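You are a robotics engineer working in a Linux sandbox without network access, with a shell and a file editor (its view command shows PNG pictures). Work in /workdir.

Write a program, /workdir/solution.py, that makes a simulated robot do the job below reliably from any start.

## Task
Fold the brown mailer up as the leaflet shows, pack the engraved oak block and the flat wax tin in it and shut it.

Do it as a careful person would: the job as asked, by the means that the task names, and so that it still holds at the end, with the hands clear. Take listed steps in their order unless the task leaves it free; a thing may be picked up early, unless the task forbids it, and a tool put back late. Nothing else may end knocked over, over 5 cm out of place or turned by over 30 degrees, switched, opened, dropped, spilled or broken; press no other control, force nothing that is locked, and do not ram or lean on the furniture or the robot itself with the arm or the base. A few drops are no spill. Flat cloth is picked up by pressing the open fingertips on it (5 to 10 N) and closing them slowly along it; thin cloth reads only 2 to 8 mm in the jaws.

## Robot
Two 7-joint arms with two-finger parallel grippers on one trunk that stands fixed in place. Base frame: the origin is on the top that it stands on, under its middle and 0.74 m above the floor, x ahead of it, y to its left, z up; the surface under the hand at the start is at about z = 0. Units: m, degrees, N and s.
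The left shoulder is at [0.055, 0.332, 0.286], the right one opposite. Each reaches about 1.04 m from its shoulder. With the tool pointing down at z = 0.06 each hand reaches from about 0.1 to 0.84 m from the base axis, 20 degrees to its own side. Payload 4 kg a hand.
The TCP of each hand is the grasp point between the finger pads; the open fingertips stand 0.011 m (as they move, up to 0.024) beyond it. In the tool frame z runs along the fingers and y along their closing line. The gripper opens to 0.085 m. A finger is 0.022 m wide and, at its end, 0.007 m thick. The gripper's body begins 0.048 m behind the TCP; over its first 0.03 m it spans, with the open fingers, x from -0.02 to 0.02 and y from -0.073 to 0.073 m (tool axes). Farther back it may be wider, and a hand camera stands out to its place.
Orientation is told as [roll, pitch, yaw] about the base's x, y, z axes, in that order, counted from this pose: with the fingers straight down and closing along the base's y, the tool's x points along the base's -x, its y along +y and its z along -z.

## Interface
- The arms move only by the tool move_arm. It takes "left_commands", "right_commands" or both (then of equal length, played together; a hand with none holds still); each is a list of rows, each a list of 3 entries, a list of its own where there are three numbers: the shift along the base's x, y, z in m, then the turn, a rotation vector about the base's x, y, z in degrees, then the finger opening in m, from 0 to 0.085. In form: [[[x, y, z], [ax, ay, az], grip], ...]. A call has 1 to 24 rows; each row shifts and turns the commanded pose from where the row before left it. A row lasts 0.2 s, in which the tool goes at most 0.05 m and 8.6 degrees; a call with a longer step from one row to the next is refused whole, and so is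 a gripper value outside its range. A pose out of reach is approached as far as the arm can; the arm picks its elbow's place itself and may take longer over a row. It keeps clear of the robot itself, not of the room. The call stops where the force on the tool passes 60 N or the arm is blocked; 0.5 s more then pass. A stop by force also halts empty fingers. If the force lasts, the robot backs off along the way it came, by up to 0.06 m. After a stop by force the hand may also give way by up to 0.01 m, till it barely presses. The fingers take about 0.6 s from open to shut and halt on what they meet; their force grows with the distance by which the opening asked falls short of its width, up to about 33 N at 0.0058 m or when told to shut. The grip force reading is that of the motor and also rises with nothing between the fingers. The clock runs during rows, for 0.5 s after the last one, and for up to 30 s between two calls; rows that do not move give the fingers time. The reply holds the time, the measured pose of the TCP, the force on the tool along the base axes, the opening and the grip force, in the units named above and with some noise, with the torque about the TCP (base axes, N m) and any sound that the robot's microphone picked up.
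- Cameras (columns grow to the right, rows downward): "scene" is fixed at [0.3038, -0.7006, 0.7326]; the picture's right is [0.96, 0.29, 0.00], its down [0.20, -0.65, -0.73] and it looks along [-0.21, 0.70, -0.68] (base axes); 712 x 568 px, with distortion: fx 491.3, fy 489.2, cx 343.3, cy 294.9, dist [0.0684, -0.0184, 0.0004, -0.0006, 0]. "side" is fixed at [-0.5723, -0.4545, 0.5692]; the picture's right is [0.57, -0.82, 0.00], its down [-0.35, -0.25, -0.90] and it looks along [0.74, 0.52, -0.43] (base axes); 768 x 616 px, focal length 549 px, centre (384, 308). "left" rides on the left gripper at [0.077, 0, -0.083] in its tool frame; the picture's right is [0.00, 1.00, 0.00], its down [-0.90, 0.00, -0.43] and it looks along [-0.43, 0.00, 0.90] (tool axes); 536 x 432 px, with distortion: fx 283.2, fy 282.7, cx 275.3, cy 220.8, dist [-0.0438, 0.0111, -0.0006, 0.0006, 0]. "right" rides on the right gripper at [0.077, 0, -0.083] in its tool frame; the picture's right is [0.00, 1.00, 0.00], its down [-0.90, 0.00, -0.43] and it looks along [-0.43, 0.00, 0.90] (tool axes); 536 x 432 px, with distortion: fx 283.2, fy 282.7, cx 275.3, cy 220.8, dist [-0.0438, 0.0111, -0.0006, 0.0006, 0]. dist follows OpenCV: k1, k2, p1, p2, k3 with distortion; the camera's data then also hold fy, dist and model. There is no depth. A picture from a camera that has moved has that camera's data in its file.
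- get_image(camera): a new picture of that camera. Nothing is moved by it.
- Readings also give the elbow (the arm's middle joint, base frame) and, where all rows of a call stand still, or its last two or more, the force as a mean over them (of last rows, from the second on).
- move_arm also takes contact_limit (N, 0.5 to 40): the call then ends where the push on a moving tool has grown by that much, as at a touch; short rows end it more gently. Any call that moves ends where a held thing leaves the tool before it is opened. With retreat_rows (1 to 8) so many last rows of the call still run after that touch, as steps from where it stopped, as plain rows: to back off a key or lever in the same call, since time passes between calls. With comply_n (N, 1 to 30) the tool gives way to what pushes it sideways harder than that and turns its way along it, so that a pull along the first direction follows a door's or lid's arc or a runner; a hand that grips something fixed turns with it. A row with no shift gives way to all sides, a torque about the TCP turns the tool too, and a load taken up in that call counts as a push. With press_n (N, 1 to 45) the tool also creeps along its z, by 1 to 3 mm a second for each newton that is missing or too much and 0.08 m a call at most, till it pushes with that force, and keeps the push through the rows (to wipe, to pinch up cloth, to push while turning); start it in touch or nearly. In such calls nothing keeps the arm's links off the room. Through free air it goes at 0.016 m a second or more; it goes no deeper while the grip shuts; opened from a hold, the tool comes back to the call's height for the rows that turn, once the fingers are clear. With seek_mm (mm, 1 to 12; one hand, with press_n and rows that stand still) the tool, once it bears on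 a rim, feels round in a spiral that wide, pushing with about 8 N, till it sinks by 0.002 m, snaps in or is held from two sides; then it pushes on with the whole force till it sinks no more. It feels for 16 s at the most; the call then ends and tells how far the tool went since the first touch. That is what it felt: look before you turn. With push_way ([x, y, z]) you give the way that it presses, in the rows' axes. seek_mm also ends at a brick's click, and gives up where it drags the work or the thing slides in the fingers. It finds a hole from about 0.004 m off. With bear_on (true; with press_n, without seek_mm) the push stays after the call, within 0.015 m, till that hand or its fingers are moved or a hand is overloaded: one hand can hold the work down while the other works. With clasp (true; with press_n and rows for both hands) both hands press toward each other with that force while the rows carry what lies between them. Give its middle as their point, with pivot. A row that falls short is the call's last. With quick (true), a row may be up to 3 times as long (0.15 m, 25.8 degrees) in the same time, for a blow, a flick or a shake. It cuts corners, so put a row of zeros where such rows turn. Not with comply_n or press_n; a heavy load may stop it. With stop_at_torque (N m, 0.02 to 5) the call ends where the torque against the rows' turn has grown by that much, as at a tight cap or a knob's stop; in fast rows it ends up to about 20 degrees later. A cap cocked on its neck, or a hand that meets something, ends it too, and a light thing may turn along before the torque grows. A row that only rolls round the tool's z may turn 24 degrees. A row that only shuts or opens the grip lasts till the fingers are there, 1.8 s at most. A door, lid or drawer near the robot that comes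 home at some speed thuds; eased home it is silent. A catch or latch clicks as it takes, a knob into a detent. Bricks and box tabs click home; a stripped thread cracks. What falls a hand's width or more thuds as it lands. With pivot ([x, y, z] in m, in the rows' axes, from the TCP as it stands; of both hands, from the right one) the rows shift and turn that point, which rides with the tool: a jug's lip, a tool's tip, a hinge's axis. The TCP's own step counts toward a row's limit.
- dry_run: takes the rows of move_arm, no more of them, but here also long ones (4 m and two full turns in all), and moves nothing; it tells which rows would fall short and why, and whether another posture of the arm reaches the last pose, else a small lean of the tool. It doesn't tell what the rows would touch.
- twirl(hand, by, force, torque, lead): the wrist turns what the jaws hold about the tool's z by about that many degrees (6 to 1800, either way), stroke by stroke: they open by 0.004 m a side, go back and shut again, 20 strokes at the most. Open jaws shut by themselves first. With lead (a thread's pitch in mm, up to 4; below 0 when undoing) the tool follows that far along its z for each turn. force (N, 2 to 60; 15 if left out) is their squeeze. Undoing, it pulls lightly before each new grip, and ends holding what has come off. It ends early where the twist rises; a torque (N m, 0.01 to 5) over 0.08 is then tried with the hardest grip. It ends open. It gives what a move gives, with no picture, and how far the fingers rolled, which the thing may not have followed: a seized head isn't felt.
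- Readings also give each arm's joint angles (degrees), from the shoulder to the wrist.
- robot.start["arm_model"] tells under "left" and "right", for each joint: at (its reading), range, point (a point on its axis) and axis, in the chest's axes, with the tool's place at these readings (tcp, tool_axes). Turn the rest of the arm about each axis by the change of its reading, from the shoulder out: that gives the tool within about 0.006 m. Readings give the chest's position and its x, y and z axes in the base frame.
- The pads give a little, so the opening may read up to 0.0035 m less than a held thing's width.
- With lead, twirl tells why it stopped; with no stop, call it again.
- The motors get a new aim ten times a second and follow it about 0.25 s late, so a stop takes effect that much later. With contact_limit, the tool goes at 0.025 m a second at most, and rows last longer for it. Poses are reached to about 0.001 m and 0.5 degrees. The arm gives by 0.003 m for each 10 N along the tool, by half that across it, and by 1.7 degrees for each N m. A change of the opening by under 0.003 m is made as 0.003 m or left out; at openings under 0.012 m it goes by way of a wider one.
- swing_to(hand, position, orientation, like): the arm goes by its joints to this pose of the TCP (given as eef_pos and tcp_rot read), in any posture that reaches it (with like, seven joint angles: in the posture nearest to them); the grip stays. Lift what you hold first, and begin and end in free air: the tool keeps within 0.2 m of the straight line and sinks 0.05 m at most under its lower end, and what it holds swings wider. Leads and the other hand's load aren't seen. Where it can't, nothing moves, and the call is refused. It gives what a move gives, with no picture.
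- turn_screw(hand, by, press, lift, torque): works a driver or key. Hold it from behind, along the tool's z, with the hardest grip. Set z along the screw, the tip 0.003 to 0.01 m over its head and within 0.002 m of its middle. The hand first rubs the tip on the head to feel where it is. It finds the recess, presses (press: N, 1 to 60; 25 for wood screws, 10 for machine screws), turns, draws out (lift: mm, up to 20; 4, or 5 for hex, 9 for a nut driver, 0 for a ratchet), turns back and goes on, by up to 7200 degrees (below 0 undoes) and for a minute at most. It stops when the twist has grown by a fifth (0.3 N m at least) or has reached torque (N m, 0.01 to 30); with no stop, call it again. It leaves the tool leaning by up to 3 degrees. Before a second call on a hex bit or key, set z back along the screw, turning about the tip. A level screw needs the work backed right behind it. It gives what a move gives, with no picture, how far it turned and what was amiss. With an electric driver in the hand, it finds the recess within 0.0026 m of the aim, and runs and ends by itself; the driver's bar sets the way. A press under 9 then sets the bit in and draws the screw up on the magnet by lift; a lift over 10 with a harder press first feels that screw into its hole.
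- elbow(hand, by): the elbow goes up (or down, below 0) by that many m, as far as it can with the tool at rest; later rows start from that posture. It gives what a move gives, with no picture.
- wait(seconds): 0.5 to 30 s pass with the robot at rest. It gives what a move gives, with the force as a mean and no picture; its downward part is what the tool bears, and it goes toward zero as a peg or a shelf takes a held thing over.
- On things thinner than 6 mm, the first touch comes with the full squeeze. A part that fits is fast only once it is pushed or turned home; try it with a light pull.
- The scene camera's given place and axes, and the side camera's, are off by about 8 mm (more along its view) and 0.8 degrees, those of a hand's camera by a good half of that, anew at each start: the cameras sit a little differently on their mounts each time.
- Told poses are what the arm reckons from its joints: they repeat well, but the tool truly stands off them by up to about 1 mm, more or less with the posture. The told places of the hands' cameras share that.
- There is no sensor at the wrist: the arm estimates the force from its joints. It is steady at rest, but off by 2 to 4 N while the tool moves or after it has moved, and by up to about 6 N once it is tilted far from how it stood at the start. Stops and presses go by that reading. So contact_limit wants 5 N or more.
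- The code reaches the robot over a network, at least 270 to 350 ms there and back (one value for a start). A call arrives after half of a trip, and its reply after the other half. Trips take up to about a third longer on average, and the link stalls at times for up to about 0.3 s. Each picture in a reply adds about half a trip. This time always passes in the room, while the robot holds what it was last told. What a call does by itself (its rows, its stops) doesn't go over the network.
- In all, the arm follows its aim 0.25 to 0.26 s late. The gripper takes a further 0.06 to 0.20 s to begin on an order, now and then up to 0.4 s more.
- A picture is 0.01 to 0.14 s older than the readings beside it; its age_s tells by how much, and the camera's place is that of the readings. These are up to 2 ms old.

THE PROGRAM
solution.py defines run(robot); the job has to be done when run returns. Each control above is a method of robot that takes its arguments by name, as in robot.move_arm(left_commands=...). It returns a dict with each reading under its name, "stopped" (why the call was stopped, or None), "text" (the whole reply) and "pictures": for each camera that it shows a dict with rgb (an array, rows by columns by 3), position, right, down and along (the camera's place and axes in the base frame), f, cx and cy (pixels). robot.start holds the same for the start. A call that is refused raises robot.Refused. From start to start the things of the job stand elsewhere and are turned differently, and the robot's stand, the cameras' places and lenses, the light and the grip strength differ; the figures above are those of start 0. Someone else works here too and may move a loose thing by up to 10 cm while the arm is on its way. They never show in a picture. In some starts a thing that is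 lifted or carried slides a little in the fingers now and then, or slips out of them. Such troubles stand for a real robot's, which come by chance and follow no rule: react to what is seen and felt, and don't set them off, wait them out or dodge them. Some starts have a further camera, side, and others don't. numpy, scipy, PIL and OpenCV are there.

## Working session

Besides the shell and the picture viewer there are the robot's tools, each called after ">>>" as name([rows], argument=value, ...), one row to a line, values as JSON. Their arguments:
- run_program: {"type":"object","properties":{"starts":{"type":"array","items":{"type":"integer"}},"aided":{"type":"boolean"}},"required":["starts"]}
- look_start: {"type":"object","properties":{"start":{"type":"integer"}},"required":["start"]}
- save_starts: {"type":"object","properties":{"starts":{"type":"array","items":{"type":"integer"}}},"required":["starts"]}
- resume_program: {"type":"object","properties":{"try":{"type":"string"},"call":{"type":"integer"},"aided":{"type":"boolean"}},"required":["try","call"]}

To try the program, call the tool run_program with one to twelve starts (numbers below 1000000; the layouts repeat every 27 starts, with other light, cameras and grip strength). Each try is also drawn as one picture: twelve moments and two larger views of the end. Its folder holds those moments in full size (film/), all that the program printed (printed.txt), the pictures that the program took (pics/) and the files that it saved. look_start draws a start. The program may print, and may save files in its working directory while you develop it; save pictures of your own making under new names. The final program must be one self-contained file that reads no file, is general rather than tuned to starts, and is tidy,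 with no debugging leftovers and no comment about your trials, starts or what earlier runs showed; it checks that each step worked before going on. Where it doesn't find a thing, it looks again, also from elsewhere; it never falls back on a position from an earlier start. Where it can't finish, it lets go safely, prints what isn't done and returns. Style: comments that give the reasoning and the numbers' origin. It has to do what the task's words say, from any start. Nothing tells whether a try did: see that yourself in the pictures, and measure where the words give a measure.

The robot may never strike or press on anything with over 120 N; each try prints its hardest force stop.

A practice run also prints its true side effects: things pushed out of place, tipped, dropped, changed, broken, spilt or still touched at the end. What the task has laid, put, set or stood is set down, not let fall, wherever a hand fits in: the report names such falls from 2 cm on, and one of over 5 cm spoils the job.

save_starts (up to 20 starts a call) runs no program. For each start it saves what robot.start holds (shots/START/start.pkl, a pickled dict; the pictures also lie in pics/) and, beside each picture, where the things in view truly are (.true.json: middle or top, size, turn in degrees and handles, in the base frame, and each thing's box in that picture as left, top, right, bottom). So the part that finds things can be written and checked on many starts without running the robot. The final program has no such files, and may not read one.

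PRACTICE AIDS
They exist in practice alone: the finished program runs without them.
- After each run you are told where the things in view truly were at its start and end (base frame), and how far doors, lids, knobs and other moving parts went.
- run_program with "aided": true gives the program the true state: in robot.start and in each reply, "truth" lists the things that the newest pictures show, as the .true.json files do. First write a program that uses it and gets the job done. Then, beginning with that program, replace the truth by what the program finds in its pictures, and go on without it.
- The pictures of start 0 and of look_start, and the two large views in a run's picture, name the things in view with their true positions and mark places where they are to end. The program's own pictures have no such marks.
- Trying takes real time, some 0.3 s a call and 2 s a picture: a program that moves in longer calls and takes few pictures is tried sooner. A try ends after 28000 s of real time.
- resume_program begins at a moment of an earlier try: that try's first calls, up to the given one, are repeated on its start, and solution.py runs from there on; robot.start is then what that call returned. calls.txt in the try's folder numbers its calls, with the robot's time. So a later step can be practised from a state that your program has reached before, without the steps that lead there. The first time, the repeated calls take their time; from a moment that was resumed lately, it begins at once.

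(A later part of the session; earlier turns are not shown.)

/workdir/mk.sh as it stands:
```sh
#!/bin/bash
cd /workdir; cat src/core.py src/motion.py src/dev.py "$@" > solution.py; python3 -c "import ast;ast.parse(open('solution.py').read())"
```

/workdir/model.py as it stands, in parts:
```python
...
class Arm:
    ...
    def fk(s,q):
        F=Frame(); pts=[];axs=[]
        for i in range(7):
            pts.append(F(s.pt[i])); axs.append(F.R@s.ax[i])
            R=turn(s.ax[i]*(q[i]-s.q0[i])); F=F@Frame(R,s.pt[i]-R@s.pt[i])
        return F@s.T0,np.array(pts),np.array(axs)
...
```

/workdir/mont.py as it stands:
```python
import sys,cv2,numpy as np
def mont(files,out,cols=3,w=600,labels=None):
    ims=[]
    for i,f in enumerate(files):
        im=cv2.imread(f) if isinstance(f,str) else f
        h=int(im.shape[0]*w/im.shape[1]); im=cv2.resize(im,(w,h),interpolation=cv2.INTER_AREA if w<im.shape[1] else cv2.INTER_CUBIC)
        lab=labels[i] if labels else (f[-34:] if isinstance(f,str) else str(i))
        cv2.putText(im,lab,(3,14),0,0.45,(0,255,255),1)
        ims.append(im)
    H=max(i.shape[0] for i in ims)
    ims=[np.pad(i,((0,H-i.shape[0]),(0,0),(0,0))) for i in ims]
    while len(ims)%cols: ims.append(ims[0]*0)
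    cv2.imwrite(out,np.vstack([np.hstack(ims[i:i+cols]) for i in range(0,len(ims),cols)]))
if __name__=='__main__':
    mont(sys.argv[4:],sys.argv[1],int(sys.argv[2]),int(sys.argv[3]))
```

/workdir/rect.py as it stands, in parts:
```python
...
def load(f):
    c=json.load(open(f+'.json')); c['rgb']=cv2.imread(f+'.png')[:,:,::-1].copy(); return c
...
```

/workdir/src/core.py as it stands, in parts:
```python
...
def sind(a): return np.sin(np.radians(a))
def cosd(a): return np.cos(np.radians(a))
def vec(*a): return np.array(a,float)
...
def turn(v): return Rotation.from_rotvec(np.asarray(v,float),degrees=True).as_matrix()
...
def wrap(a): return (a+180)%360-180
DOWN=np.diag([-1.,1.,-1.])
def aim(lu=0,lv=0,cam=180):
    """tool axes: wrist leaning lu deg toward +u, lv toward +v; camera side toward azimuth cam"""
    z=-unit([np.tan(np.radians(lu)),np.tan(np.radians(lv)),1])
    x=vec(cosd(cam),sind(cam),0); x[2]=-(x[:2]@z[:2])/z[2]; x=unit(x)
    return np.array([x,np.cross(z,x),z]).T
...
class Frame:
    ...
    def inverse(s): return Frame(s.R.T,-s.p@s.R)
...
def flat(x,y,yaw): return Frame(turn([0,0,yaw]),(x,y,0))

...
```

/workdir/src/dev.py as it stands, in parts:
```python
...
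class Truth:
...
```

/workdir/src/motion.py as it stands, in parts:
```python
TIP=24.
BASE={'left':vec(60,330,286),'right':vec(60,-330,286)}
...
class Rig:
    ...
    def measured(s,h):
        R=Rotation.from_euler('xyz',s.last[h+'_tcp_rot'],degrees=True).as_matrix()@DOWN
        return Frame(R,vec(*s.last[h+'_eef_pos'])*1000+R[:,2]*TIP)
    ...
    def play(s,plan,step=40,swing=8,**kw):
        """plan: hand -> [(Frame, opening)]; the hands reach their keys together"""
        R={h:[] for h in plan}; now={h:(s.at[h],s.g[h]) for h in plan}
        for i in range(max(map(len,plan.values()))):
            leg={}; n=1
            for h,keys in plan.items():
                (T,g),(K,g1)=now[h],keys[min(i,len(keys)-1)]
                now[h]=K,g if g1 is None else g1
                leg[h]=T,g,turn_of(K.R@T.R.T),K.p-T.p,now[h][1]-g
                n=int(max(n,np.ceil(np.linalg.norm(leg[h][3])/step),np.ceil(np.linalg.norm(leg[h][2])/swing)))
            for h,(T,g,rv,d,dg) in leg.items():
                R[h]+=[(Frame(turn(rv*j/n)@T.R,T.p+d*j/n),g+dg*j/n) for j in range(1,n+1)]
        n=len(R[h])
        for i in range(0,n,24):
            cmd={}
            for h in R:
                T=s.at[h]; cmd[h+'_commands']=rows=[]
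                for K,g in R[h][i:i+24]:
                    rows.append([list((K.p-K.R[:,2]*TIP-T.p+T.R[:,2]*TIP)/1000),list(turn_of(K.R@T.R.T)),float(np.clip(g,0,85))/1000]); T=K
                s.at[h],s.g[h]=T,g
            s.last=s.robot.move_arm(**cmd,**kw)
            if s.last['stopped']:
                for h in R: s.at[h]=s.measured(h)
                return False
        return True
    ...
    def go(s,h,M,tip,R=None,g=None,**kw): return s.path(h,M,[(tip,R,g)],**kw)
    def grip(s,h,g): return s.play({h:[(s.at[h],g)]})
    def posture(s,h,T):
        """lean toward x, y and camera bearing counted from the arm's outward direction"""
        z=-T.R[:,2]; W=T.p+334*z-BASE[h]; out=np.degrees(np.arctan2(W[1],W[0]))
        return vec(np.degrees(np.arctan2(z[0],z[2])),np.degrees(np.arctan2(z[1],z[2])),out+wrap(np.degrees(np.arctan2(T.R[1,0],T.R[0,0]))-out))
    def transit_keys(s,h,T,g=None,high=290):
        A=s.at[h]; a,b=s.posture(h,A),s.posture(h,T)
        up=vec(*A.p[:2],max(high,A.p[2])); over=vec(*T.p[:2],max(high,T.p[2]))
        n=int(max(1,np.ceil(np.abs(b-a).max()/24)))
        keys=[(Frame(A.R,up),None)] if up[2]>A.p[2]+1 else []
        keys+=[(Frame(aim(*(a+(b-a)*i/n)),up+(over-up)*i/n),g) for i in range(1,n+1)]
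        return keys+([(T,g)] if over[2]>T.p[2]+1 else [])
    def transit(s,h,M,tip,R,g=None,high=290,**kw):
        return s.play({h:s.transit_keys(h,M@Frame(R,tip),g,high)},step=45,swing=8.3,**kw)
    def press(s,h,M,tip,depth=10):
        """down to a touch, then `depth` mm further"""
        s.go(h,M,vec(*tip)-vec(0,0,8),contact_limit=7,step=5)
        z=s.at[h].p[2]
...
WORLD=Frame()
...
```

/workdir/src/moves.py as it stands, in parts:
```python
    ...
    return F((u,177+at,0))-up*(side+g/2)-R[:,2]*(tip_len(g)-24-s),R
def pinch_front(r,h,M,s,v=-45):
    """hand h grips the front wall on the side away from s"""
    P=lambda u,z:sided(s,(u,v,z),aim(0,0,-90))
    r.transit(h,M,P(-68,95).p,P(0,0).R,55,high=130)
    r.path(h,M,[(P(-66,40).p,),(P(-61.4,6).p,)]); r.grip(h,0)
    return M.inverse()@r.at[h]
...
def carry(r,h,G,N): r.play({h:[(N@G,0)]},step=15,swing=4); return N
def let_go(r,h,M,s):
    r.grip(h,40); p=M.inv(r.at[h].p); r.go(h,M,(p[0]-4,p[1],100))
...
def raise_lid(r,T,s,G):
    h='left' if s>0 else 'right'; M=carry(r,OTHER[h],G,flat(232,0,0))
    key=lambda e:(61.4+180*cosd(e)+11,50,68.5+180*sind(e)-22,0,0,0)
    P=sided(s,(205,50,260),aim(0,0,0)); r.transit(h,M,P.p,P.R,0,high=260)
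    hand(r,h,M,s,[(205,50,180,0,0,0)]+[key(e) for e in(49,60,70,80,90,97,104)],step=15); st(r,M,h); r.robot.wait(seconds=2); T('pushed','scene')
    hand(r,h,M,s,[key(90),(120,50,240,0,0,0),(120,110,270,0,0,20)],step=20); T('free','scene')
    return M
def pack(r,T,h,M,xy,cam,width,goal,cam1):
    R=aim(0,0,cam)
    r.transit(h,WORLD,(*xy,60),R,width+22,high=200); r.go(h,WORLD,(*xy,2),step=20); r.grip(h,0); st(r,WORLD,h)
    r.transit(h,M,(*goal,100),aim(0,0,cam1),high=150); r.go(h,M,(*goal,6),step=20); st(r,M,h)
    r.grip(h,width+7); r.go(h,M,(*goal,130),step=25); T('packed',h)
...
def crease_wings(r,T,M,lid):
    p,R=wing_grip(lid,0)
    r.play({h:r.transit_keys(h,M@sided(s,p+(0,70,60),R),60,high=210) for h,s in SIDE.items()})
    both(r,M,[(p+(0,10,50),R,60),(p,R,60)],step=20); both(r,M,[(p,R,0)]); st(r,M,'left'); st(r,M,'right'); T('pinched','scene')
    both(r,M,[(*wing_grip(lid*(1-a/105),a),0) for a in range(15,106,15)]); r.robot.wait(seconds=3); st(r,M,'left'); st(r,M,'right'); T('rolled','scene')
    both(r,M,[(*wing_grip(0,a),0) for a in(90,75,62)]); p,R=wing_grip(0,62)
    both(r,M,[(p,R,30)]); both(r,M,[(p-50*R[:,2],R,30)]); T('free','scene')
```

View /workdir/v/a.png

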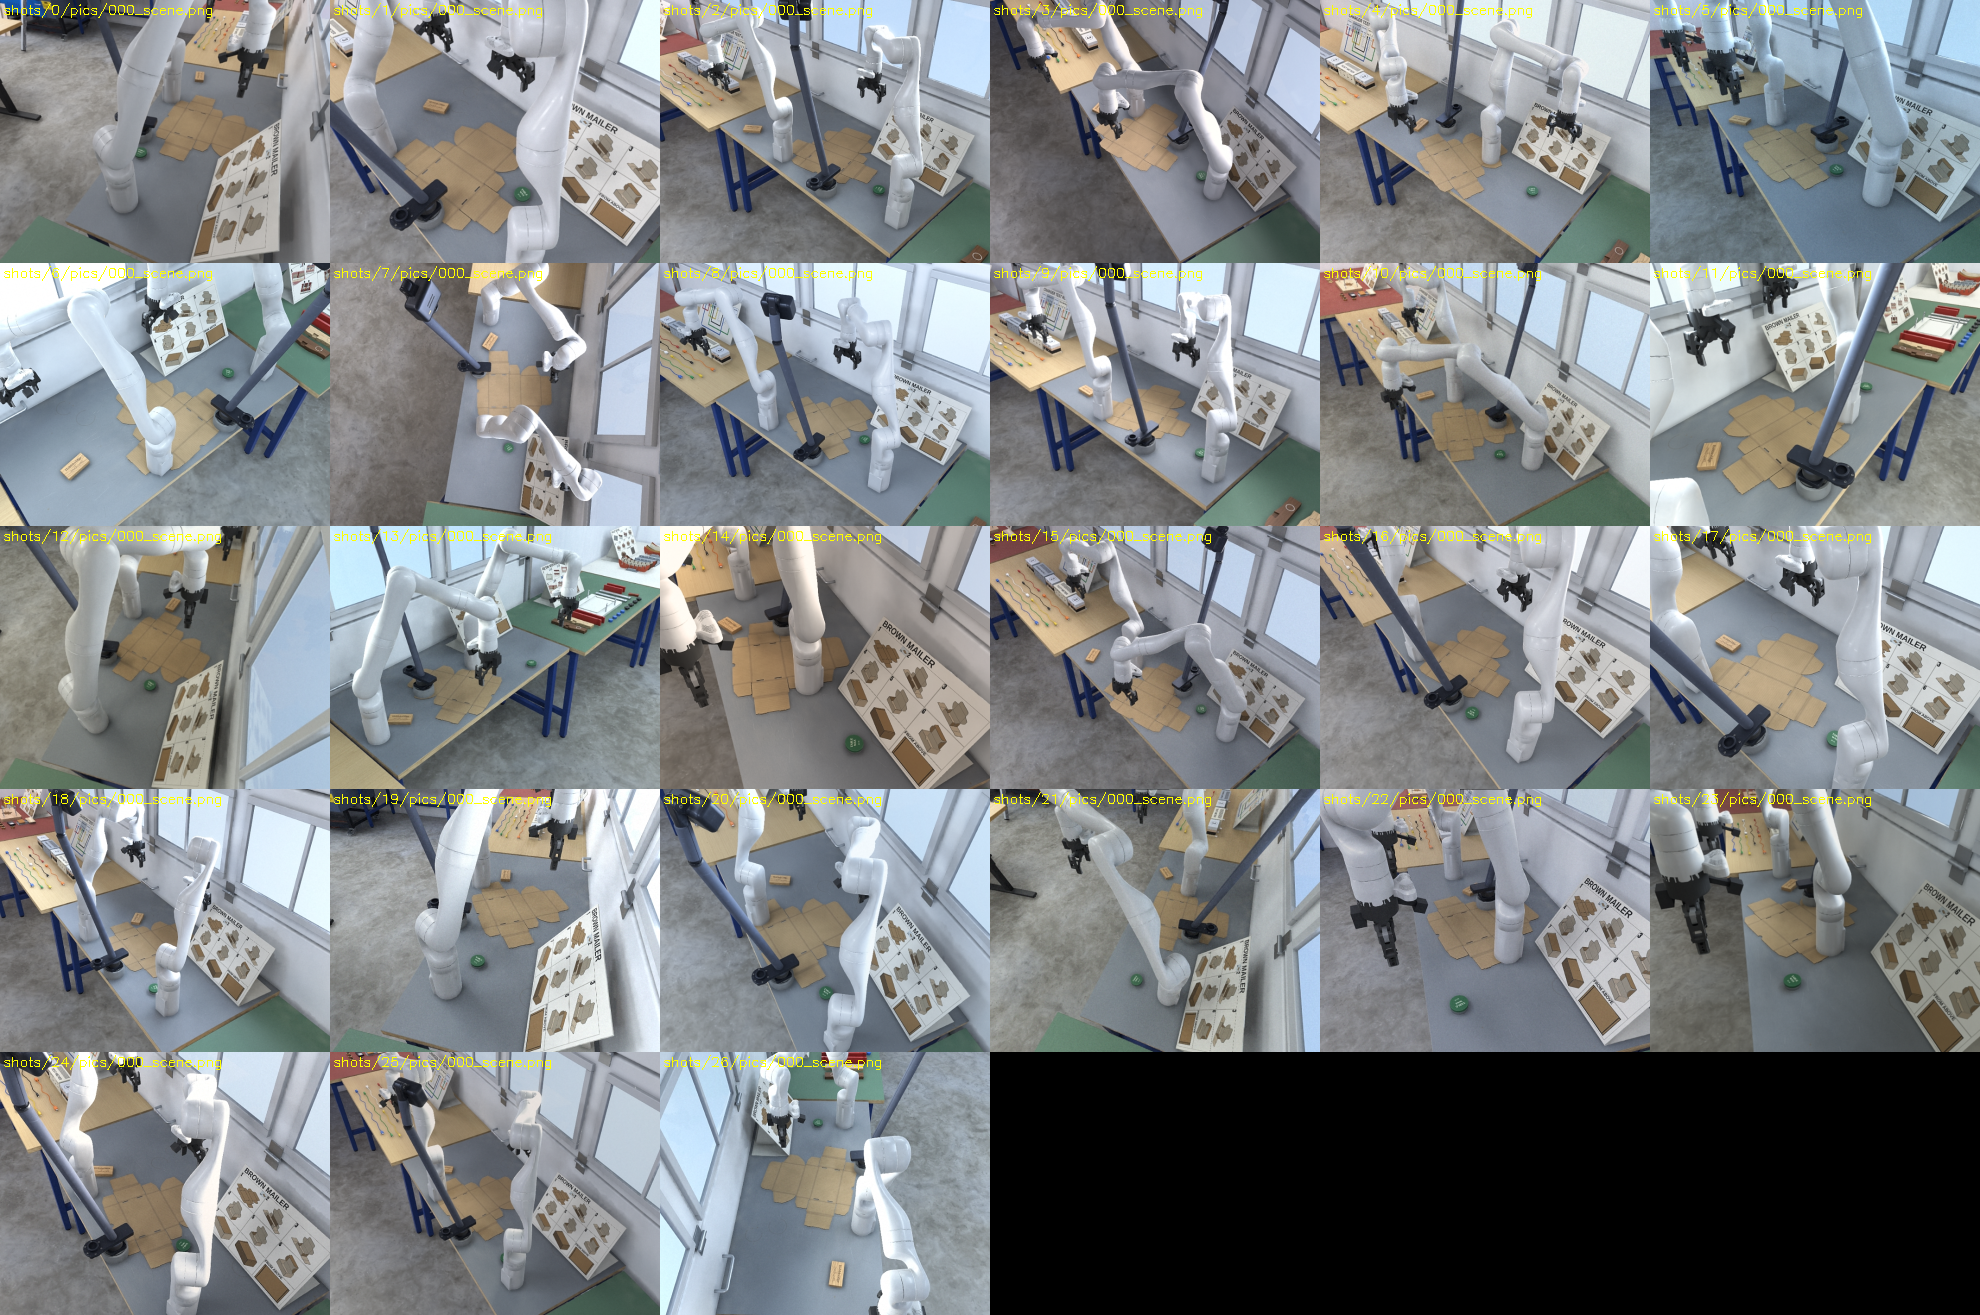

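```bash
cd /workdir; cat rect.py top.py; python3 - <<'EOF'
import pickle
st=pickle.load(open('shots/0/start.pkl','rb')); print(st.keys()); p=st['pictures']['right']; print({k:v for k,v in p.items() if k!='rgb'})
EOF
cat e2.py e3.py | head -80
```

```text
import cv2,json,numpy as np
def load(f):
    c=json.load(open(f+'.json')); c['rgb']=cv2.imread(f+'.png')[:,:,::-1].copy(); return c
def project(c,P):
    P=np.asarray(P,float)-np.array(c['position'])
    x=P@np.array(c['right']);y=P@np.array(c['down']);z=P@np.array(c['along'])
    x=x/z;y=y/z
    if 'dist' in c:
        k1,k2,p1,p2,k3=c['dist']; r=x*x+y*y; g=1+k1*r+k2*r*r+k3*r**3
        x,y=x*g+2*p1*x*y+p2*(r+2*x*x),y*g+p1*(r+2*y*y)+2*p2*x*y
    return np.stack([c['f']*x+c['cx'],c.get('fy',c['f'])*y+c['cy']],-1)
from rect import *
from mont import mont
import sys
ims=[];lab=[]
for s in map(int,sys.argv[2:]):
    c=load(f'shots/{s}/pics/000_scene')
    k=300
    X,Y=np.meshgrid(np.arange(.7,-.35,-1/k),np.arange(.8,-.8,-1/k),indexing='ij')
    m=project(c,np.stack([X,Y,X*0],-1)).astype(np.float32)
    im=cv2.remap(c['rgb'][:,:,::-1],m[...,0],m[...,1],cv2.INTER_LINEAR)
    px=lambda x,y:(int((.8-y)*k),int((.7-x)*k))
    for x in np.arange(-.3,.71,.1):
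        for y in np.arange(-.8,.81,.1): cv2.circle(im,px(x,y),1,(0,0,255),-1)
    for p in((0,0),(.06,.33),(.06,-.33)): cv2.circle(im,px(*p),int(.047*k),(0,255,0),1)
    cv2.line(im,px(.5,.8),px(.5,-.8),(255,0,0),1)
    ims.append(im);lab.append(str(s))
mont(ims,sys.argv[1],4,480,lab)
dict_keys(['stopped', 'text', 't', 'left_eef_pos', 'left_tcp_rot', 'left_force', 'left_moment', 'left_grip_width', 'left_grip_force', 'left_joint angles', 'left_elbow', 'right_eef_pos', 'right_tcp_rot', 'right_force', 'right_moment', 'right_grip_width', 'right_grip_force', 'right_joint angles', 'right_elbow', 'chest position', 'chest axes', 'pictures', 'arm_model'])
{'position': array([0.2964, 0.051 , 0.3761]), 'right': array([-0.0014,  1.    ,  0.0021]), 'down': array([9.024e-01, 4.000e-04, 4.308e-01]), 'along': array([ 0.4308,  0.0025, -0.9024]), 'f': 283.2, 'cx': 275.3, 'cy': 220.8, 'fy': 282.7, 'dist': array([-0.0438,  0.0111, -0.0006,  0.0006,  0.    ]), 'model': 'radial', 'age_s': 0.044}
def run(robot):
    r=Rig(robot); T=Truth(r); M=flat(159.4,135.8,24); h='left'
    R=aim(35,0,0); r.at[h]=M@Frame(R,behind({'back':135},'back',(61.4+52,0),R))
    for a in (145,155,165,172):
        r.go(h,M,behind({'back':a},'back',(61.4+52,0),R),R,step=4); st(r,M,h); st(r,M,'right'); T(str(a),'scene')
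        if T.ang['back']>152: break
    robot.wait(seconds=5); T('held','scene')
    K=[(behind({'back':a},'back',(61.4+52,0),R),) for a in range(150,70,-10)]
    r.path(h,M,K+[((120,0,45),),((170,0,45),)],step=15); robot.wait(seconds=1); T('free','scene'); T('free',h)
def run(robot):
    r=Rig(robot); T=Truth(r); M=T.take(robot.start['truth'],pr=False)
    v0=-30; R=aim(0,0,180)
    r.play({'right':r.transit_keys('right',M@Frame(R,(-150,v0,290)),0),'left':r.transit_keys('left',Frame(aim(0,0,90),(330,300,290)),0)})
    M=T('start','right',pr=False)
    r.transit('left',M,(35,v0+10,25),aim(30,12,90)); r.go('left',M,(35,v0+10,12))
    r.press('left',M,(35,v0+10,6),12)
    M=T('start','right',pr=False)
    r.go('right',M,(-148,v0,12)); r.go('right',M,(-146,v0,-1.2),step=5)
    K=[((-132.5,v0,-1.2),)]
    for a in range(5,61,5):
        rad=np.interp(a,[0,25,45,90],[60,58,63,67]); z=1.5+67*sind(a)-np.interp(a,[0,25,45],[2.7,8,15])
        K.append(((-61.4-11-rad*cosd(a)-1.5*sind(a),v0,z),))
    r.path('right',M,K,step=5)
    def arc(a): return ((behind({'front':a},'front',(-61.4-52,v0),R) if a>90 else (-61.4-12.5-67*cosd(a),v0,min(53,67*sind(a)-14))),)
    out=[]; cur=60
    for goal,hold in ((60,6),(90,0),(90,6),(120,0),(120,2),(120,8),(140,0),(140,8),(155,8),(170,8)):
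        r.path('right',M,[arc(a) for a in list(np.arange(cur,goal,12))+[goal]],step=14)
        if hold: robot.wait(seconds=hold)
        T('','right',pr=False); a=T.ang['front']; f=np.linalg.norm(r.force('right'))
        cur=max(20,goal*.4)
        r.path('right',M,[arc(a) for a in list(np.arange(goal,cur,-15))+[cur]],step=25)
        T('','right',pr=False); out.append(f"{a:.0f}/{hold}s/{f:.1f}N>{T.ang['front']:.0f}")
    robot.wait(seconds=20); T('','right',pr=False)
    print(' '.join(out),'later',T.ang['front'])
```

```bash
cd /workdir; python3 top.py v/a.png 2 6 7 8 9 11 18 20 25 26 3 4 10 13 15 21
```

```text
(no output)
```

View /workdir/v/a.png

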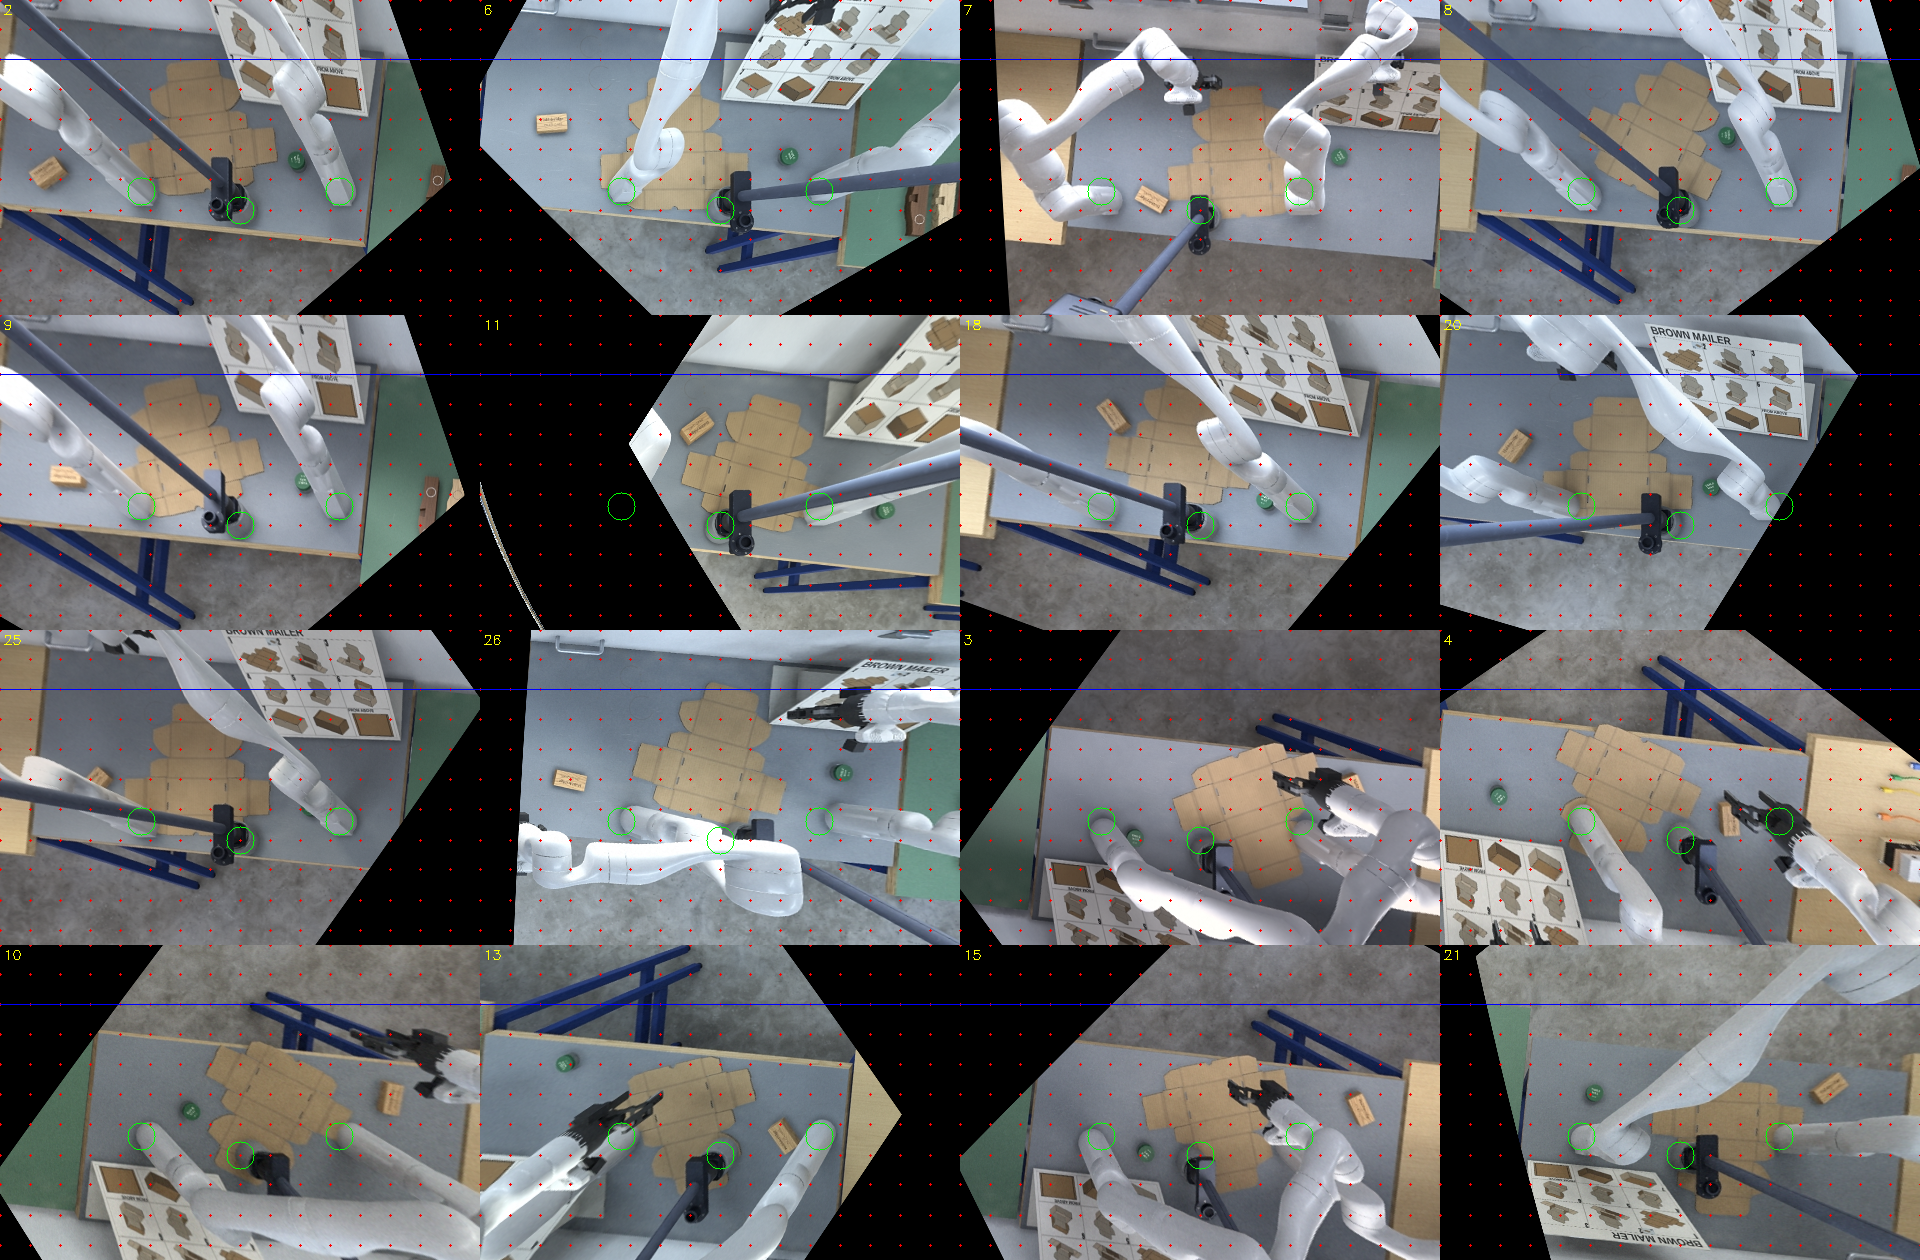

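```bash
cd /workdir; python3 - <<'EOF'
s=open('src/motion.py').read()
s=s.replace("""            if s.last['stopped']:
                for h in R: s.at[h]=s.measured(h)
                return False""","""            if s.last['stopped'] or 'out of reach' in s.last['text']:
                for h in R: s.at[h]=s.measured(h)
                if 'out of reach' in s.last['text']: raise RuntimeError(s.last['text'])
                return False""")
i=s.index('    def posture'); j=s.index('    def transit(')
s=s[:i]+'''    def posture(s,h,T):
        """lean toward x, y; camera bearing from the arm's outward direction; wrist bearing and distance from the shoulder"""
        z=-T.R[:,2]; W=T.p+334*z-BASE[h]; out=np.degrees(np.arctan2(W[1],W[0]))
        return vec(np.degrees(np.arctan2(z[0],z[2])),np.degrees(np.arctan2(z[1],z[2])),out+wrap(np.degrees(np.arctan2(T.R[1,0],T.R[0,0]))-out),out,np.hypot(*W[:2]))
    def transit_keys(s,h,T,g=None,high=290):
        A=s.at[h]; a,b=s.posture(h,A),s.posture(h,T)
        z0,z1=max(high,A.p[2]),max(high,T.p[2])
        n=int(max(1,np.ceil(np.abs(b-a)[:4].max()/16)))
        keys=[(Frame(A.R,(*A.p[:2],z0)),None)] if z0>A.p[2]+1 else []
        for t in np.arange(1,n+1)/n:
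            lu,lv,cam,out,rad=a+(b-a)*t; R=aim(lu,lv,cam)
            rad-=max(0,rad-270)*np.sin(np.pi*t)*min(1,abs(b[3]-a[3])/120)
            p=BASE[h]+rad*vec(cosd(out),sind(out),0)+334*R[:,2]
            keys.append((Frame(R,(*p[:2],z0+(z1-z0)*t)),g))
        return keys+[(T,g)]
'''+s[j:]
open('src/motion.py','w').write(s)
EOF
cat > e6.py <<'EOF'
def run(robot):
    r=Rig(robot); T=Truth(r); M=T('','scene')
    let_go(r,'left',M,-1); r.transit('right',WORLD,(310,-230,200),aim(0,0,90),high=200)
    pack(r,T,'left',M,(170,595),96,52,(2,-24),180)
    r.transit('left',WORLD,(310,230,200),aim(0,0,-90),high=200)
    h='right'; R=aim(6,0,0); xy=(37,-109)
    r.transit(h,WORLD,(*xy,60),R,75,high=150); r.go(h,WORLD,(*xy,2),step=20); r.grip(h,0); st(r,WORLD,h)
    r.go(h,WORLD,(60,-110,150))
    R=turn([0,0,135])@R; r.transit(h,M,(0,38,100),R,high=150); r.go(h,M,(0,38,6),step=20); st(r,M,h); r.grip(h,62); r.go(h,M,(0,38,130),step=25); T('packed',h)
    print({k:v['centre'] for k,v in T.things.items() if k in('flat wax tin','engraved oak block')})
    r.transit(h,WORLD,(200,-150,200),aim(0,0,90),high=200); M=T('','scene')
    crease_wings(r,T,M,T.ang['lid']); robot.wait(seconds=1)
EOF
./mk.sh src/moves.py e6.py
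```

```text
(no output)
```

>>> resume_program(try="033_start0", call=213, aided=true)

```text
start 0: the program crashed; ended at 416 s after 10 calls; force stops 0; side effects: posted sample is still touched; picture: runs/034_start0/film.png
truly, at the start (base frame, m): brown mailer middle [0.201, 0.155, 0.002], turned -99.0 degrees; engraved oak block middle [0.17, 0.595, 0.01], turned 96.0 degrees; brown mailer inside top [0.205, 0.154, 0.003], turned -99.0 degrees; flat wax tin middle [0.037, -0.109, 0.01], turned -10.0 degrees; brown mailer right lid wing middle [0.37, 0.01, 0.002], turned to 0.0 degrees (shut 90.0, open 0.0); brown mailer lid middle [0.388, 0.126, 0.002], turned to -0.0 degrees (shut 90.0, open 0.0); brown mailer right back ear middle [0.274, 0.014, 0.002], turned to 0.0 degrees (shut 90.0, open 0.0); brown mailer back wall middle [0.296, 0.14, 0.002], turned to -0.0 degrees (shut 90.0, open 0.0); brown mailer tuck flap middle [0.476, 0.112, 0.002], turned to -0.0 degrees (shut 90.0, open 0.0); brown mailer left lid wing middle [0.406, 0.241, 0.002], turned to 0.0 degrees (shut 90.0, open 0.0); brown mailer right outer wall middle [0.18, 0.019, 0.002], turned to 0.0 degrees (shut 90.0, open 0.0); brown mailer right wall top middle [0.175, -0.017, 0.002], turned to 0.0 degrees (shut 90.0, open 0.0); brown mailer left back ear middle [0.314, 0.266, 0.002], turned to 0.0 degrees (shut 90.0, open 0.0); brown mailer right inner wall middle [0.169, -0.053, 0.002], turned to 0.0 degrees (shut 90.0, open 0.0); mailer leaflet middle [0.431, -0.262, 0.133], turned -95.0 degrees; brown mailer left outer wall middle [0.223, 0.29, 0.002], turned to 0.0 degrees (shut 90.0, open 0.0)
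truly, at the end (base frame, m): brown mailer middle [0.19, -0.059, 0.002], turned -75.0 degrees; engraved oak block middle [0.279, 0.053, 0.158], turned -154.0 degrees; brown mailer inside top [0.194, -0.058, 0.003], turned -75.0 degrees; flat wax tin middle [0.037, -0.109, 0.01], turned -10.0 degrees; brown mailer left lid wing middle [0.217, 0.069, 0.129], turned to 1.5 degrees (shut 90.0, open 0.0); brown mailer tuck flap middle [0.245, -0.045, 0.218], turned to 1.0 degrees (shut 90.0, open 0.0); brown mailer lid middle [0.247, -0.044, 0.128], turned to 0.2 degrees (shut 90.0, open 0.0); brown mailer right lid wing middle [0.278, -0.157, 0.129], turned to -1.3 degrees (shut 90.0, open 0.0); brown mailer left wall top middle [0.164, 0.037, 0.069], turned to 81.5 degrees (shut 90.0, open 0.0); brown mailer back wall middle [0.249, -0.044, 0.035], turned to 90.9 degrees (shut 90.0, open 0.0); brown mailer left inner wall middle [0.165, 0.034, 0.037], turned to 97.8 degrees (shut 90.0, open 0.0); brown mailer left outer wall middle [0.164, 0.041, 0.035], turned to 89.7 degrees (shut 90.0, open 0.0); mailer leaflet middle [0.433, -0.261, 0.133], turned -95.0 degrees; brown mailer right wall top middle [0.216, -0.156, 0.069], turned to 81.1 degrees (shut 90.0, open 0.0); brown mailer left front ear middle [0.132, 0.029, 0.034], turned to 89.6 degrees (shut 90.0, open 0.0); brown mailer right outer wall middle [0.216, -0.159, 0.035], turned to 89.7 degrees (shut 90.0, open 0.0)
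truly, parts that move: brown mailer right lid wing turns from 90 (shut) to 0 (open) degrees: 0 at the start, -1.4 to 0 on the way, -1.3 at the end; brown mailer lid turns from 90 (shut) to 0 (open) degrees: -0 at the start, -41.4 to 13.9 on the way, 0.2 at the end; brown mailer right back ear turns from 90 (shut) to 0 (open) degrees: 0 at the start, 0 to 0 on the way, 0 at the end; brown mailer back wall turns from 90 (shut) to 0 (open) degrees: -0 at the start, -0 to 91 on the way, 90.9 at the end; brown mailer tuck flap turns from 90 (shut) to 0 (open) degrees: -0 at the start, -0.5 to 1 on the way, 1 at the end; brown mailer left lid wing turns from 90 (shut) to 0 (open) degrees: 0 at the start, -0.2 to 1.5 on the way, 1.5 at the end; brown mailer right outer wall turns from 90 (shut) to 0 (open) degrees: 0 at the start, 0 to 89.7 on the way, 89.7 at the end; brown mailer right wall top turns from 90 (shut) to 0 (open) degrees: 0 at the start, 0 to 81.1 on the way, 81.1 at the end
TRUE  (array([231.8,   0.8]), 0, 'z', 0.002, 'tilt', 0) back=91 fearL=90 front=90 innerL=98 innerR=98 outerL=90 outerR=90 topL=82 topR=81
 l 406.3 [171.1 594.4   2.1] F [ 2.8 -2.3  3. ] g 51.9 32 q [71, -46, 126, 138, 75, 37, -102]  
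Traceback (most recent call last):
  File "solution.py", line 261, in run
    pack(r,T,'left',M,(170,595),96,52,(2,-24),180)
    ~~~~^^^^^^^^^^^^^^^^^^^^^^^^^^^^^^^^^^^^^^^^^^
  File "solution.py", line 244, in pack
    r.transit(h,M,(*goal,100),aim(0,0,cam1),high=150); r.go(h,M,(*goal,6),step=20); st(r,M,h)
    ~~~~~~~~~^^^^^^^^^^^^^^^^^^^^^^^^^^^^^^^^^^^^^^^^
  File "solution.py", line 121, in transit
    return s.play({h:s.transit_keys(h,M@Frame(R,tip),g,high)},step=45,swing=8.3,**kw)
           ~~~~~~^^^^^^^^^^^^^^^^^^^^^^^^^^^^^^^^^^^^^^^^^^^^^^^^^^^^^^^^^^^^^^^^^^^^
  File "solution.py", line 93, in play
    if 'out of reach' in s.last['text']: raise RuntimeError(s.last['text'])
                                         ^^^^^^^^^^^^^^^^^^^^^^^^^^^^^^^^^^
RuntimeError: t: 415.8
left_eef_pos: [0.2794, 0.0539, 0.1745]
left_tcp_rot: [-0.6, -0.2, 25.8]
left_force: [0.8, -0.9, -1.7]
left_moment: [-0.03, 0.06, -0.05]
left_grip_width: 0.0519
left_grip_force: 32.9
left_joint angles: [175.3, -48.1, 89.0, 117.3, 51.7, 72.6, 47.2]
left_elbow: [0.369, 0.3441, 0.5722]
left hand out of reach, approached as far as the arm can: row 13 (row 13: joint 1 at its end (1 is at the shoulder); short by 0.009 m and 3.0 degrees)
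right_eef_pos: [0.3098, -0.2295, 0.2238]
right_tcp_rot: [-0.1, -0.3, -90.0]
right_force: [1.0, 0.5, -1.4]
right_moment: [-0.11, 0.36, 0.12]
right_grip_width: 0.0
right_grip_force: 24.9
right_joint angles: [57.5, 0.2, 36.2, 123.3, 0.1, 56.8, 68.7]
right_elbow: [0.068, -0.3291, 0.707]
left joints allow a turn about the tool's z of: [130.0, -230.0]
chest position: [0.0, 0.0001, 0.286]
chest axes: [[1.0, 0.0, 0.0], [0.0, 1.0, 0.0], [0.0, 0.0, 1.0]]
```

```bash
cd /workdir; cat > t4.py <<'EOF'
from model import *
BASE={'left':vec(60,330,286),'right':vec(60,-330,286)}
MIRROR=np.diag([1,-1,1.])
def joints(h,T):
    R,p=(T.R,T.p) if h=='left' else (MIRROR@T.R@MIRROR,MIRROR@T.p)
    W=p-334*R[:,2]-BASE['left']; d=np.clip(np.linalg.norm(W),200,734)
    out=np.degrees(np.arctan2(W[1],W[0]))
    j4=180-np.degrees(np.arccos((421**2+314**2-d*d)/(2*421*314)))
    j2=np.degrees(np.arctan2(np.hypot(*W[:2]),W[2])-np.arccos((421**2+d*d-314**2)/(2*421*d)))
    a,j6,c=Rotation.from_matrix((turn([0,0,out])@turn([0,j2+j4,0])).T@R).as_euler('ZYZ',degrees=True)
    return vec(-out,j2,0,j4,-a,j6,wrap(180-c))
for h in BASE:
    A=Arm(h)
    for q in([30,20,0,120,0,40,10],[30,20,0,120,40,40,60],[-50,30,0,130,-70,50,-100]):
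        T=A.fk(np.array(q,float))[0]; T=Frame(T.R,T.p+24*T.R[:,2]); print(q,joints(h,T))
EOF
python3 t4.py
```

```text
[30, 20, 0, 120, 0, 40, 10] [ 30.2  20.    0.  120.   -0.   40.   -9.8]
[30, 20, 0, 120, 40, 40, 60] [ 30.2  20.    0.  120.1 -40.   40.1 -59.8]
[-50, 30, 0, 130, -70, 50, -100] [-49.9  30.    0.  129.9  70.1  50.  100.1]
[30, 20, 0, 120, 0, 40, 10] [ 30.3  20.    0.  119.9   0.   40.   -9.8]
[30, 20, 0, 120, 40, 40, 60] [ 30.3  20.    0.  120.  -40.   40.1 -59.8]
[-50, 30, 0, 130, -70, 50, -100] [-49.8  30.    0.  129.9  70.1  50.  100. ]
```

```bash
cd /workdir; cat >> src/motion.py <<'EOF'
MIRROR=np.diag([1,-1,1.])
def joints(h,T):
    R,p=(T.R,T.p) if h=='left' else (MIRROR@T.R@MIRROR,MIRROR@T.p)
    W=p-334*R[:,2]-BASE['left']; d=np.clip(np.linalg.norm(W),200,734)
    out=np.degrees(np.arctan2(W[1],W[0]))
    j4=180-np.degrees(np.arccos((421**2+314**2-d*d)/(2*421*314)))
    j2=np.degrees(np.arctan2(np.hypot(*W[:2]),W[2])-np.arccos((421**2+d*d-314**2)/(2*421*d)))
    a,j6,c=Rotation.from_matrix((turn([0,0,out])@turn([0,j2+j4,0])).T@R).as_euler('ZYZ',degrees=True)
    if abs(a)>135: a,j6,c=wrap(a+180),-j6,c+180
    return vec(-out,j2,0,j4,a,j6,wrap(c-180))
def _swing(s,h,T):
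    s.last=s.robot.swing_to(hand=h,position=list((T.p-T.R[:,2]*TIP)/1000),orientation=list(Rotation.from_matrix(T.R@DOWN).as_euler('xyz',degrees=True)),like=list(joints(h,T)))
    s.at[h]=T
    if s.last['stopped']: raise RuntimeError(s.last['text'])
def _travel(s,h,T,g=None,high=150):
    A=s.at[h]; a,b=s.posture(h,A),s.posture(h,T)
    if abs(a[3]-b[3])<40: s.play({h:s.transit_keys(h,T,g,high)},step=45,swing=8.3); return
    z0,z1=max(high,A.p[2]),max(high,T.p[2])
    if z0>A.p[2]+1: s.play({h:[(Frame(A.R,(*A.p[:2],z0)),None)]})
    n=int(np.ceil(abs(a[3]-b[3])/65))
    for t in np.arange(1,n+1)/n:
        lu,lv,cam,out,rad=a+(b-a)*t; R=aim(lu,lv,cam)
        rad-=max(0,rad-265)*np.sin(np.pi*t)
        p=BASE[h]+rad*vec(cosd(out),sind(out),0)+334*R[:,2]
        s.swing(h,Frame(R,(*p[:2],z0+(z1-z0)*t)))
    if g is not None: s.grip(h,g)
    s.play({h:[(T,None)]})
Rig.swing=_swing; Rig.travel=_travel
Rig.transit=lambda s,h,M,tip,R,g=None,high=150: s.travel(h,M@Frame(R,tip),g,high)
EOF
sed -i 's/def pinch_front(r,h,M,s,v=-45):/def pinch_front(r,h,M,s,v=-45,z=6):/; s/(P(-61.4,6).p,)/(P(-61.4,z).p,)/' src/moves.py
cat > e6.py <<'EOF'
def run(robot):
    r=Rig(robot); T=Truth(r); M=T('','scene'); G=M.inverse()@r.at['left']
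    r.transit('right',WORLD,(280,-200,170),aim(0,0,90)); M=carry(r,'left',G,flat(232,0,0)); let_go(r,'left',M,-1)
    pack(r,T,'left',M,(170,595),96,52,(2,-24),180); st(r,WORLD,'left')
    r.transit('left',WORLD,(280,200,170),aim(0,0,-90))
    h='right'; R=aim(6,0,0); xy=(37,-109)
    r.transit(h,WORLD,(*xy,60),R,75,high=150); r.go(h,WORLD,(*xy,2),step=20); r.grip(h,0); st(r,WORLD,h)
    r.go(h,WORLD,(60,-110,150))
    R=turn([0,0,135])@R; r.transit(h,M,(0,38,100),R,high=150); r.go(h,M,(0,38,6),step=20); st(r,M,h); r.grip(h,62); r.go(h,M,(0,38,130),step=25); T('packed',h)
    print({k:v['centre'] for k,v in T.things.items() if k in('flat wax tin','engraved oak block')})
    r.transit(h,WORLD,(250,-160,170),aim(0,0,0)); M=T('','scene')
    G=pinch_front(r,'left',M,-1,z=30); raise_lid(r,T,-1,G); let_go(r,'left',M,-1)
    r.transit('left',WORLD,(200,150,210),aim(0,0,-90),high=210); r.transit('right',WORLD,(300,-210,250),aim(0,0,90),high=250); M=T('','scene'); robot.wait(seconds=.5)
    crease_wings(r,T,M,T.ang['lid']); robot.wait(seconds=1)
EOF
./mk.sh src/moves.py e6.py
```

```text
(no output)
```

>>> resume_program(try="032_start0", call=206, aided=true)

```text
start 0: the program crashed; ended at 445 s after 27 calls; force stops 0; side effects: none; picture: runs/035_start0/film.png
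truly, at the start (base frame, m): brown mailer middle [0.201, 0.155, 0.002], turned -99.0 degrees; engraved oak block middle [0.17, 0.595, 0.01], turned 96.0 degrees; brown mailer inside top [0.205, 0.154, 0.003], turned -99.0 degrees; flat wax tin middle [0.037, -0.109, 0.01], turned -10.0 degrees; brown mailer right lid wing middle [0.37, 0.01, 0.002], turned to 0.0 degrees (shut 90.0, open 0.0); brown mailer lid middle [0.388, 0.126, 0.002], turned to -0.0 degrees (shut 90.0, open 0.0); brown mailer right back ear middle [0.274, 0.014, 0.002], turned to 0.0 degrees (shut 90.0, open 0.0); brown mailer back wall middle [0.296, 0.14, 0.002], turned to -0.0 degrees (shut 90.0, open 0.0); brown mailer tuck flap middle [0.476, 0.112, 0.002], turned to -0.0 degrees (shut 90.0, open 0.0); brown mailer left lid wing middle [0.406, 0.241, 0.002], turned to 0.0 degrees (shut 90.0, open 0.0); brown mailer right outer wall middle [0.18, 0.019, 0.002], turned to 0.0 degrees (shut 90.0, open 0.0); brown mailer right wall top middle [0.175, -0.017, 0.002], turned to 0.0 degrees (shut 90.0, open 0.0); brown mailer left back ear middle [0.314, 0.266, 0.002], turned to 0.0 degrees (shut 90.0, open 0.0); brown mailer right inner wall middle [0.169, -0.053, 0.002], turned to 0.0 degrees (shut 90.0, open 0.0); mailer leaflet middle [0.431, -0.262, 0.133], turned -95.0 degrees; brown mailer left outer wall middle [0.223, 0.29, 0.002], turned to 0.0 degrees (shut 90.0, open 0.0)
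truly, at the end (base frame, m): brown mailer middle [0.232, 0.0, 0.002], turned -90.0 degrees; engraved oak block middle [0.234, -0.024, 0.013], turned 180.0 degrees; brown mailer inside top [0.236, 0.0, 0.003], turned -90.0 degrees; flat wax tin middle [0.037, -0.109, 0.01], turned -10.0 degrees; brown mailer left lid wing middle [0.333, 0.117, 0.114], turned to -0.2 degrees (shut 90.0, open 0.0); brown mailer right front ear middle [0.198, -0.1, 0.034], turned to 89.6 degrees (shut 90.0, open 0.0); brown mailer left wall top middle [0.232, 0.101, 0.069], turned to 81.5 degrees (shut 90.0, open 0.0); brown mailer front wall middle [0.171, 0.001, 0.035], turned to 90.1 degrees (shut 90.0, open 0.0); brown mailer left outer wall middle [0.232, 0.104, 0.035], turned to 89.6 degrees (shut 90.0, open 0.0); brown mailer right outer wall middle [0.232, -0.103, 0.035], turned to 89.7 degrees (shut 90.0, open 0.0); brown mailer right inner wall middle [0.232, -0.096, 0.037], turned to 98.2 degrees (shut 90.0, open 0.0); brown mailer right wall top middle [0.232, -0.1, 0.069], turned to 81.1 degrees (shut 90.0, open 0.0); brown mailer left inner wall middle [0.232, 0.097, 0.037], turned to 97.8 degrees (shut 90.0, open 0.0); brown mailer left front ear middle [0.199, 0.101, 0.034], turned to 89.6 degrees (shut 90.0, open 0.0); brown mailer lid middle [0.333, 0.0, 0.114], turned to -41.5 degrees (shut 90.0, open 0.0); brown mailer tuck flap middle [0.392, 0.0, 0.181], turned to -0.5 degrees (shut 90.0, open 0.0)
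truly, parts that move: brown mailer right lid wing turns from 90 (shut) to 0 (open) degrees: 0 at the start, -1.4 to 0 on the way, -1.4 at the end; brown mailer lid turns from 90 (shut) to 0 (open) degrees: -0 at the start, -41.5 to -0 on the way, -41.5 at the end; brown mailer right back ear turns from 90 (shut) to 0 (open) degrees: 0 at the start, 0 to 0 on the way, 0 at the end; brown mailer back wall turns from 90 (shut) to 0 (open) degrees: -0 at the start, -0 to 90.5 on the way, 90.5 at the end; brown mailer tuck flap turns from 90 (shut) to 0 (open) degrees: -0 at the start, -0.5 to -0 on the way, -0.5 at the end; brown mailer left lid wing turns from 90 (shut) to 0 (open) degrees: 0 at the start, -0.2 to 0 on the way, -0.2 at the end; brown mailer right outer wall turns from 90 (shut) to 0 (open) degrees: 0 at the start, 0 to 89.7 on the way, 89.7 at the end; brown mailer right wall top turns from 90 (shut) to 0 (open) degrees: 0 at the start, 0 to 81.1 on the way, 81.1 at the end
TRUE  (array([232.2,  65.2]), 0, 'z', 0.002, 'tilt', 0) back=90 fearL=90 front=90 innerL=98 innerR=98 lid=-41 outerL=90 outerR=90 topL=82 topR=81 wingR=-1
 l 404.0 [169.6 595.1   2.5] F [ 1.1 -1.5  1.5] g 51.9 33 q [-65, 32, 4, 136, -11, 12, -17]  
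 l 419.6 [  2.  -23.4   5.7] F [ 0.2 -0.7 -1.1] g 51.9 33 q [63, 37, -1, 116, 2, 26, 114]  
TRUE packed (array([232.2,   0.4]), 0, 'z', 0.002, 'tilt', 0) back=90 fearR=90 front=90 innerL=98 innerR=98 lid=-42 outerL=90 outerR=90 topL=82 topR=81 wingR=-1
 l 423.4 [233.8 -23.5 129.7] F [ 1.  -1.7 -1.9] g 59.2 0 q [62, 23, -2, 110, 1, 48, 115]  
Traceback (most recent call last):
  File "solution.py", line 293, in run
    r.transit(h,WORLD,(*xy,60),R,75,high=150); r.go(h,WORLD,(*xy,2),step=20); r.grip(h,0); st(r,WORLD,h)
                                               ~~~~^^^^^^^^^^^^^^^^^^^^^^^^^
  File "solution.py", line 103, in go
    def go(s,h,M,tip,R=None,g=None,**kw): return s.path(h,M,[(tip,R,g)],**kw)
                                                 ~~~~~~^^^^^^^^^^^^^^^^^^^^^^
  File "solution.py", line 102, in path
    return s.play({h:out},**kw)
           ~~~~~~^^^^^^^^^^^^^^
  File "solution.py", line 93, in play
    if 'out of reach' in s.last['text']: raise RuntimeError(s.last['text'])
                                         ^^^^^^^^^^^^^^^^^^^^^^^^^^^^^^^^^^
RuntimeError: t: 444.5
left_eef_pos: [0.2797, 0.2004, 0.1939]
left_tcp_rot: [0.0, 0.1, 90.1]
left_force: [0.0, -0.3, 0.8]
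left_moment: [-0.28, 0.02, -0.02]
left_grip_width: 0.0592
left_grip_force: 0.0
left_joint angles: [46.3, 1.6, 16.6, 128.7, -0.6, 49.8, 60.6]
left_elbow: [0.0731, 0.324, 0.7059]
right_eef_pos: [0.0398, -0.1079, 0.0455]
right_tcp_rot: [0.5, -5.9, 180.0]
right_force: [1.1, 0.3, 0.1]
right_moment: [-0.09, 0.13, 0.1]
right_grip_width: 0.0757
right_grip_force: 0.0
right_joint angles: [39.4, 55.0, -75.9, 144.9, 76.9, 48.4, -175.2]
right_elbow: [0.3298, -0.121, 0.5319]
right hand out of reach, approached as far as the arm can: row 3 (row 3: joint 4, 7 at its end (1 is at the shoulder); short by 0.02 m and 0.0 degrees)
right joints allow a turn about the tool's z of: [30.0, -360.0]
chest position: [0.0, 0.0001, 0.286]
chest axes: [[1.0, 0.0, 0.0], [0.0, 1.0, 0.0], [0.0, 0.0, 1.0]]
```

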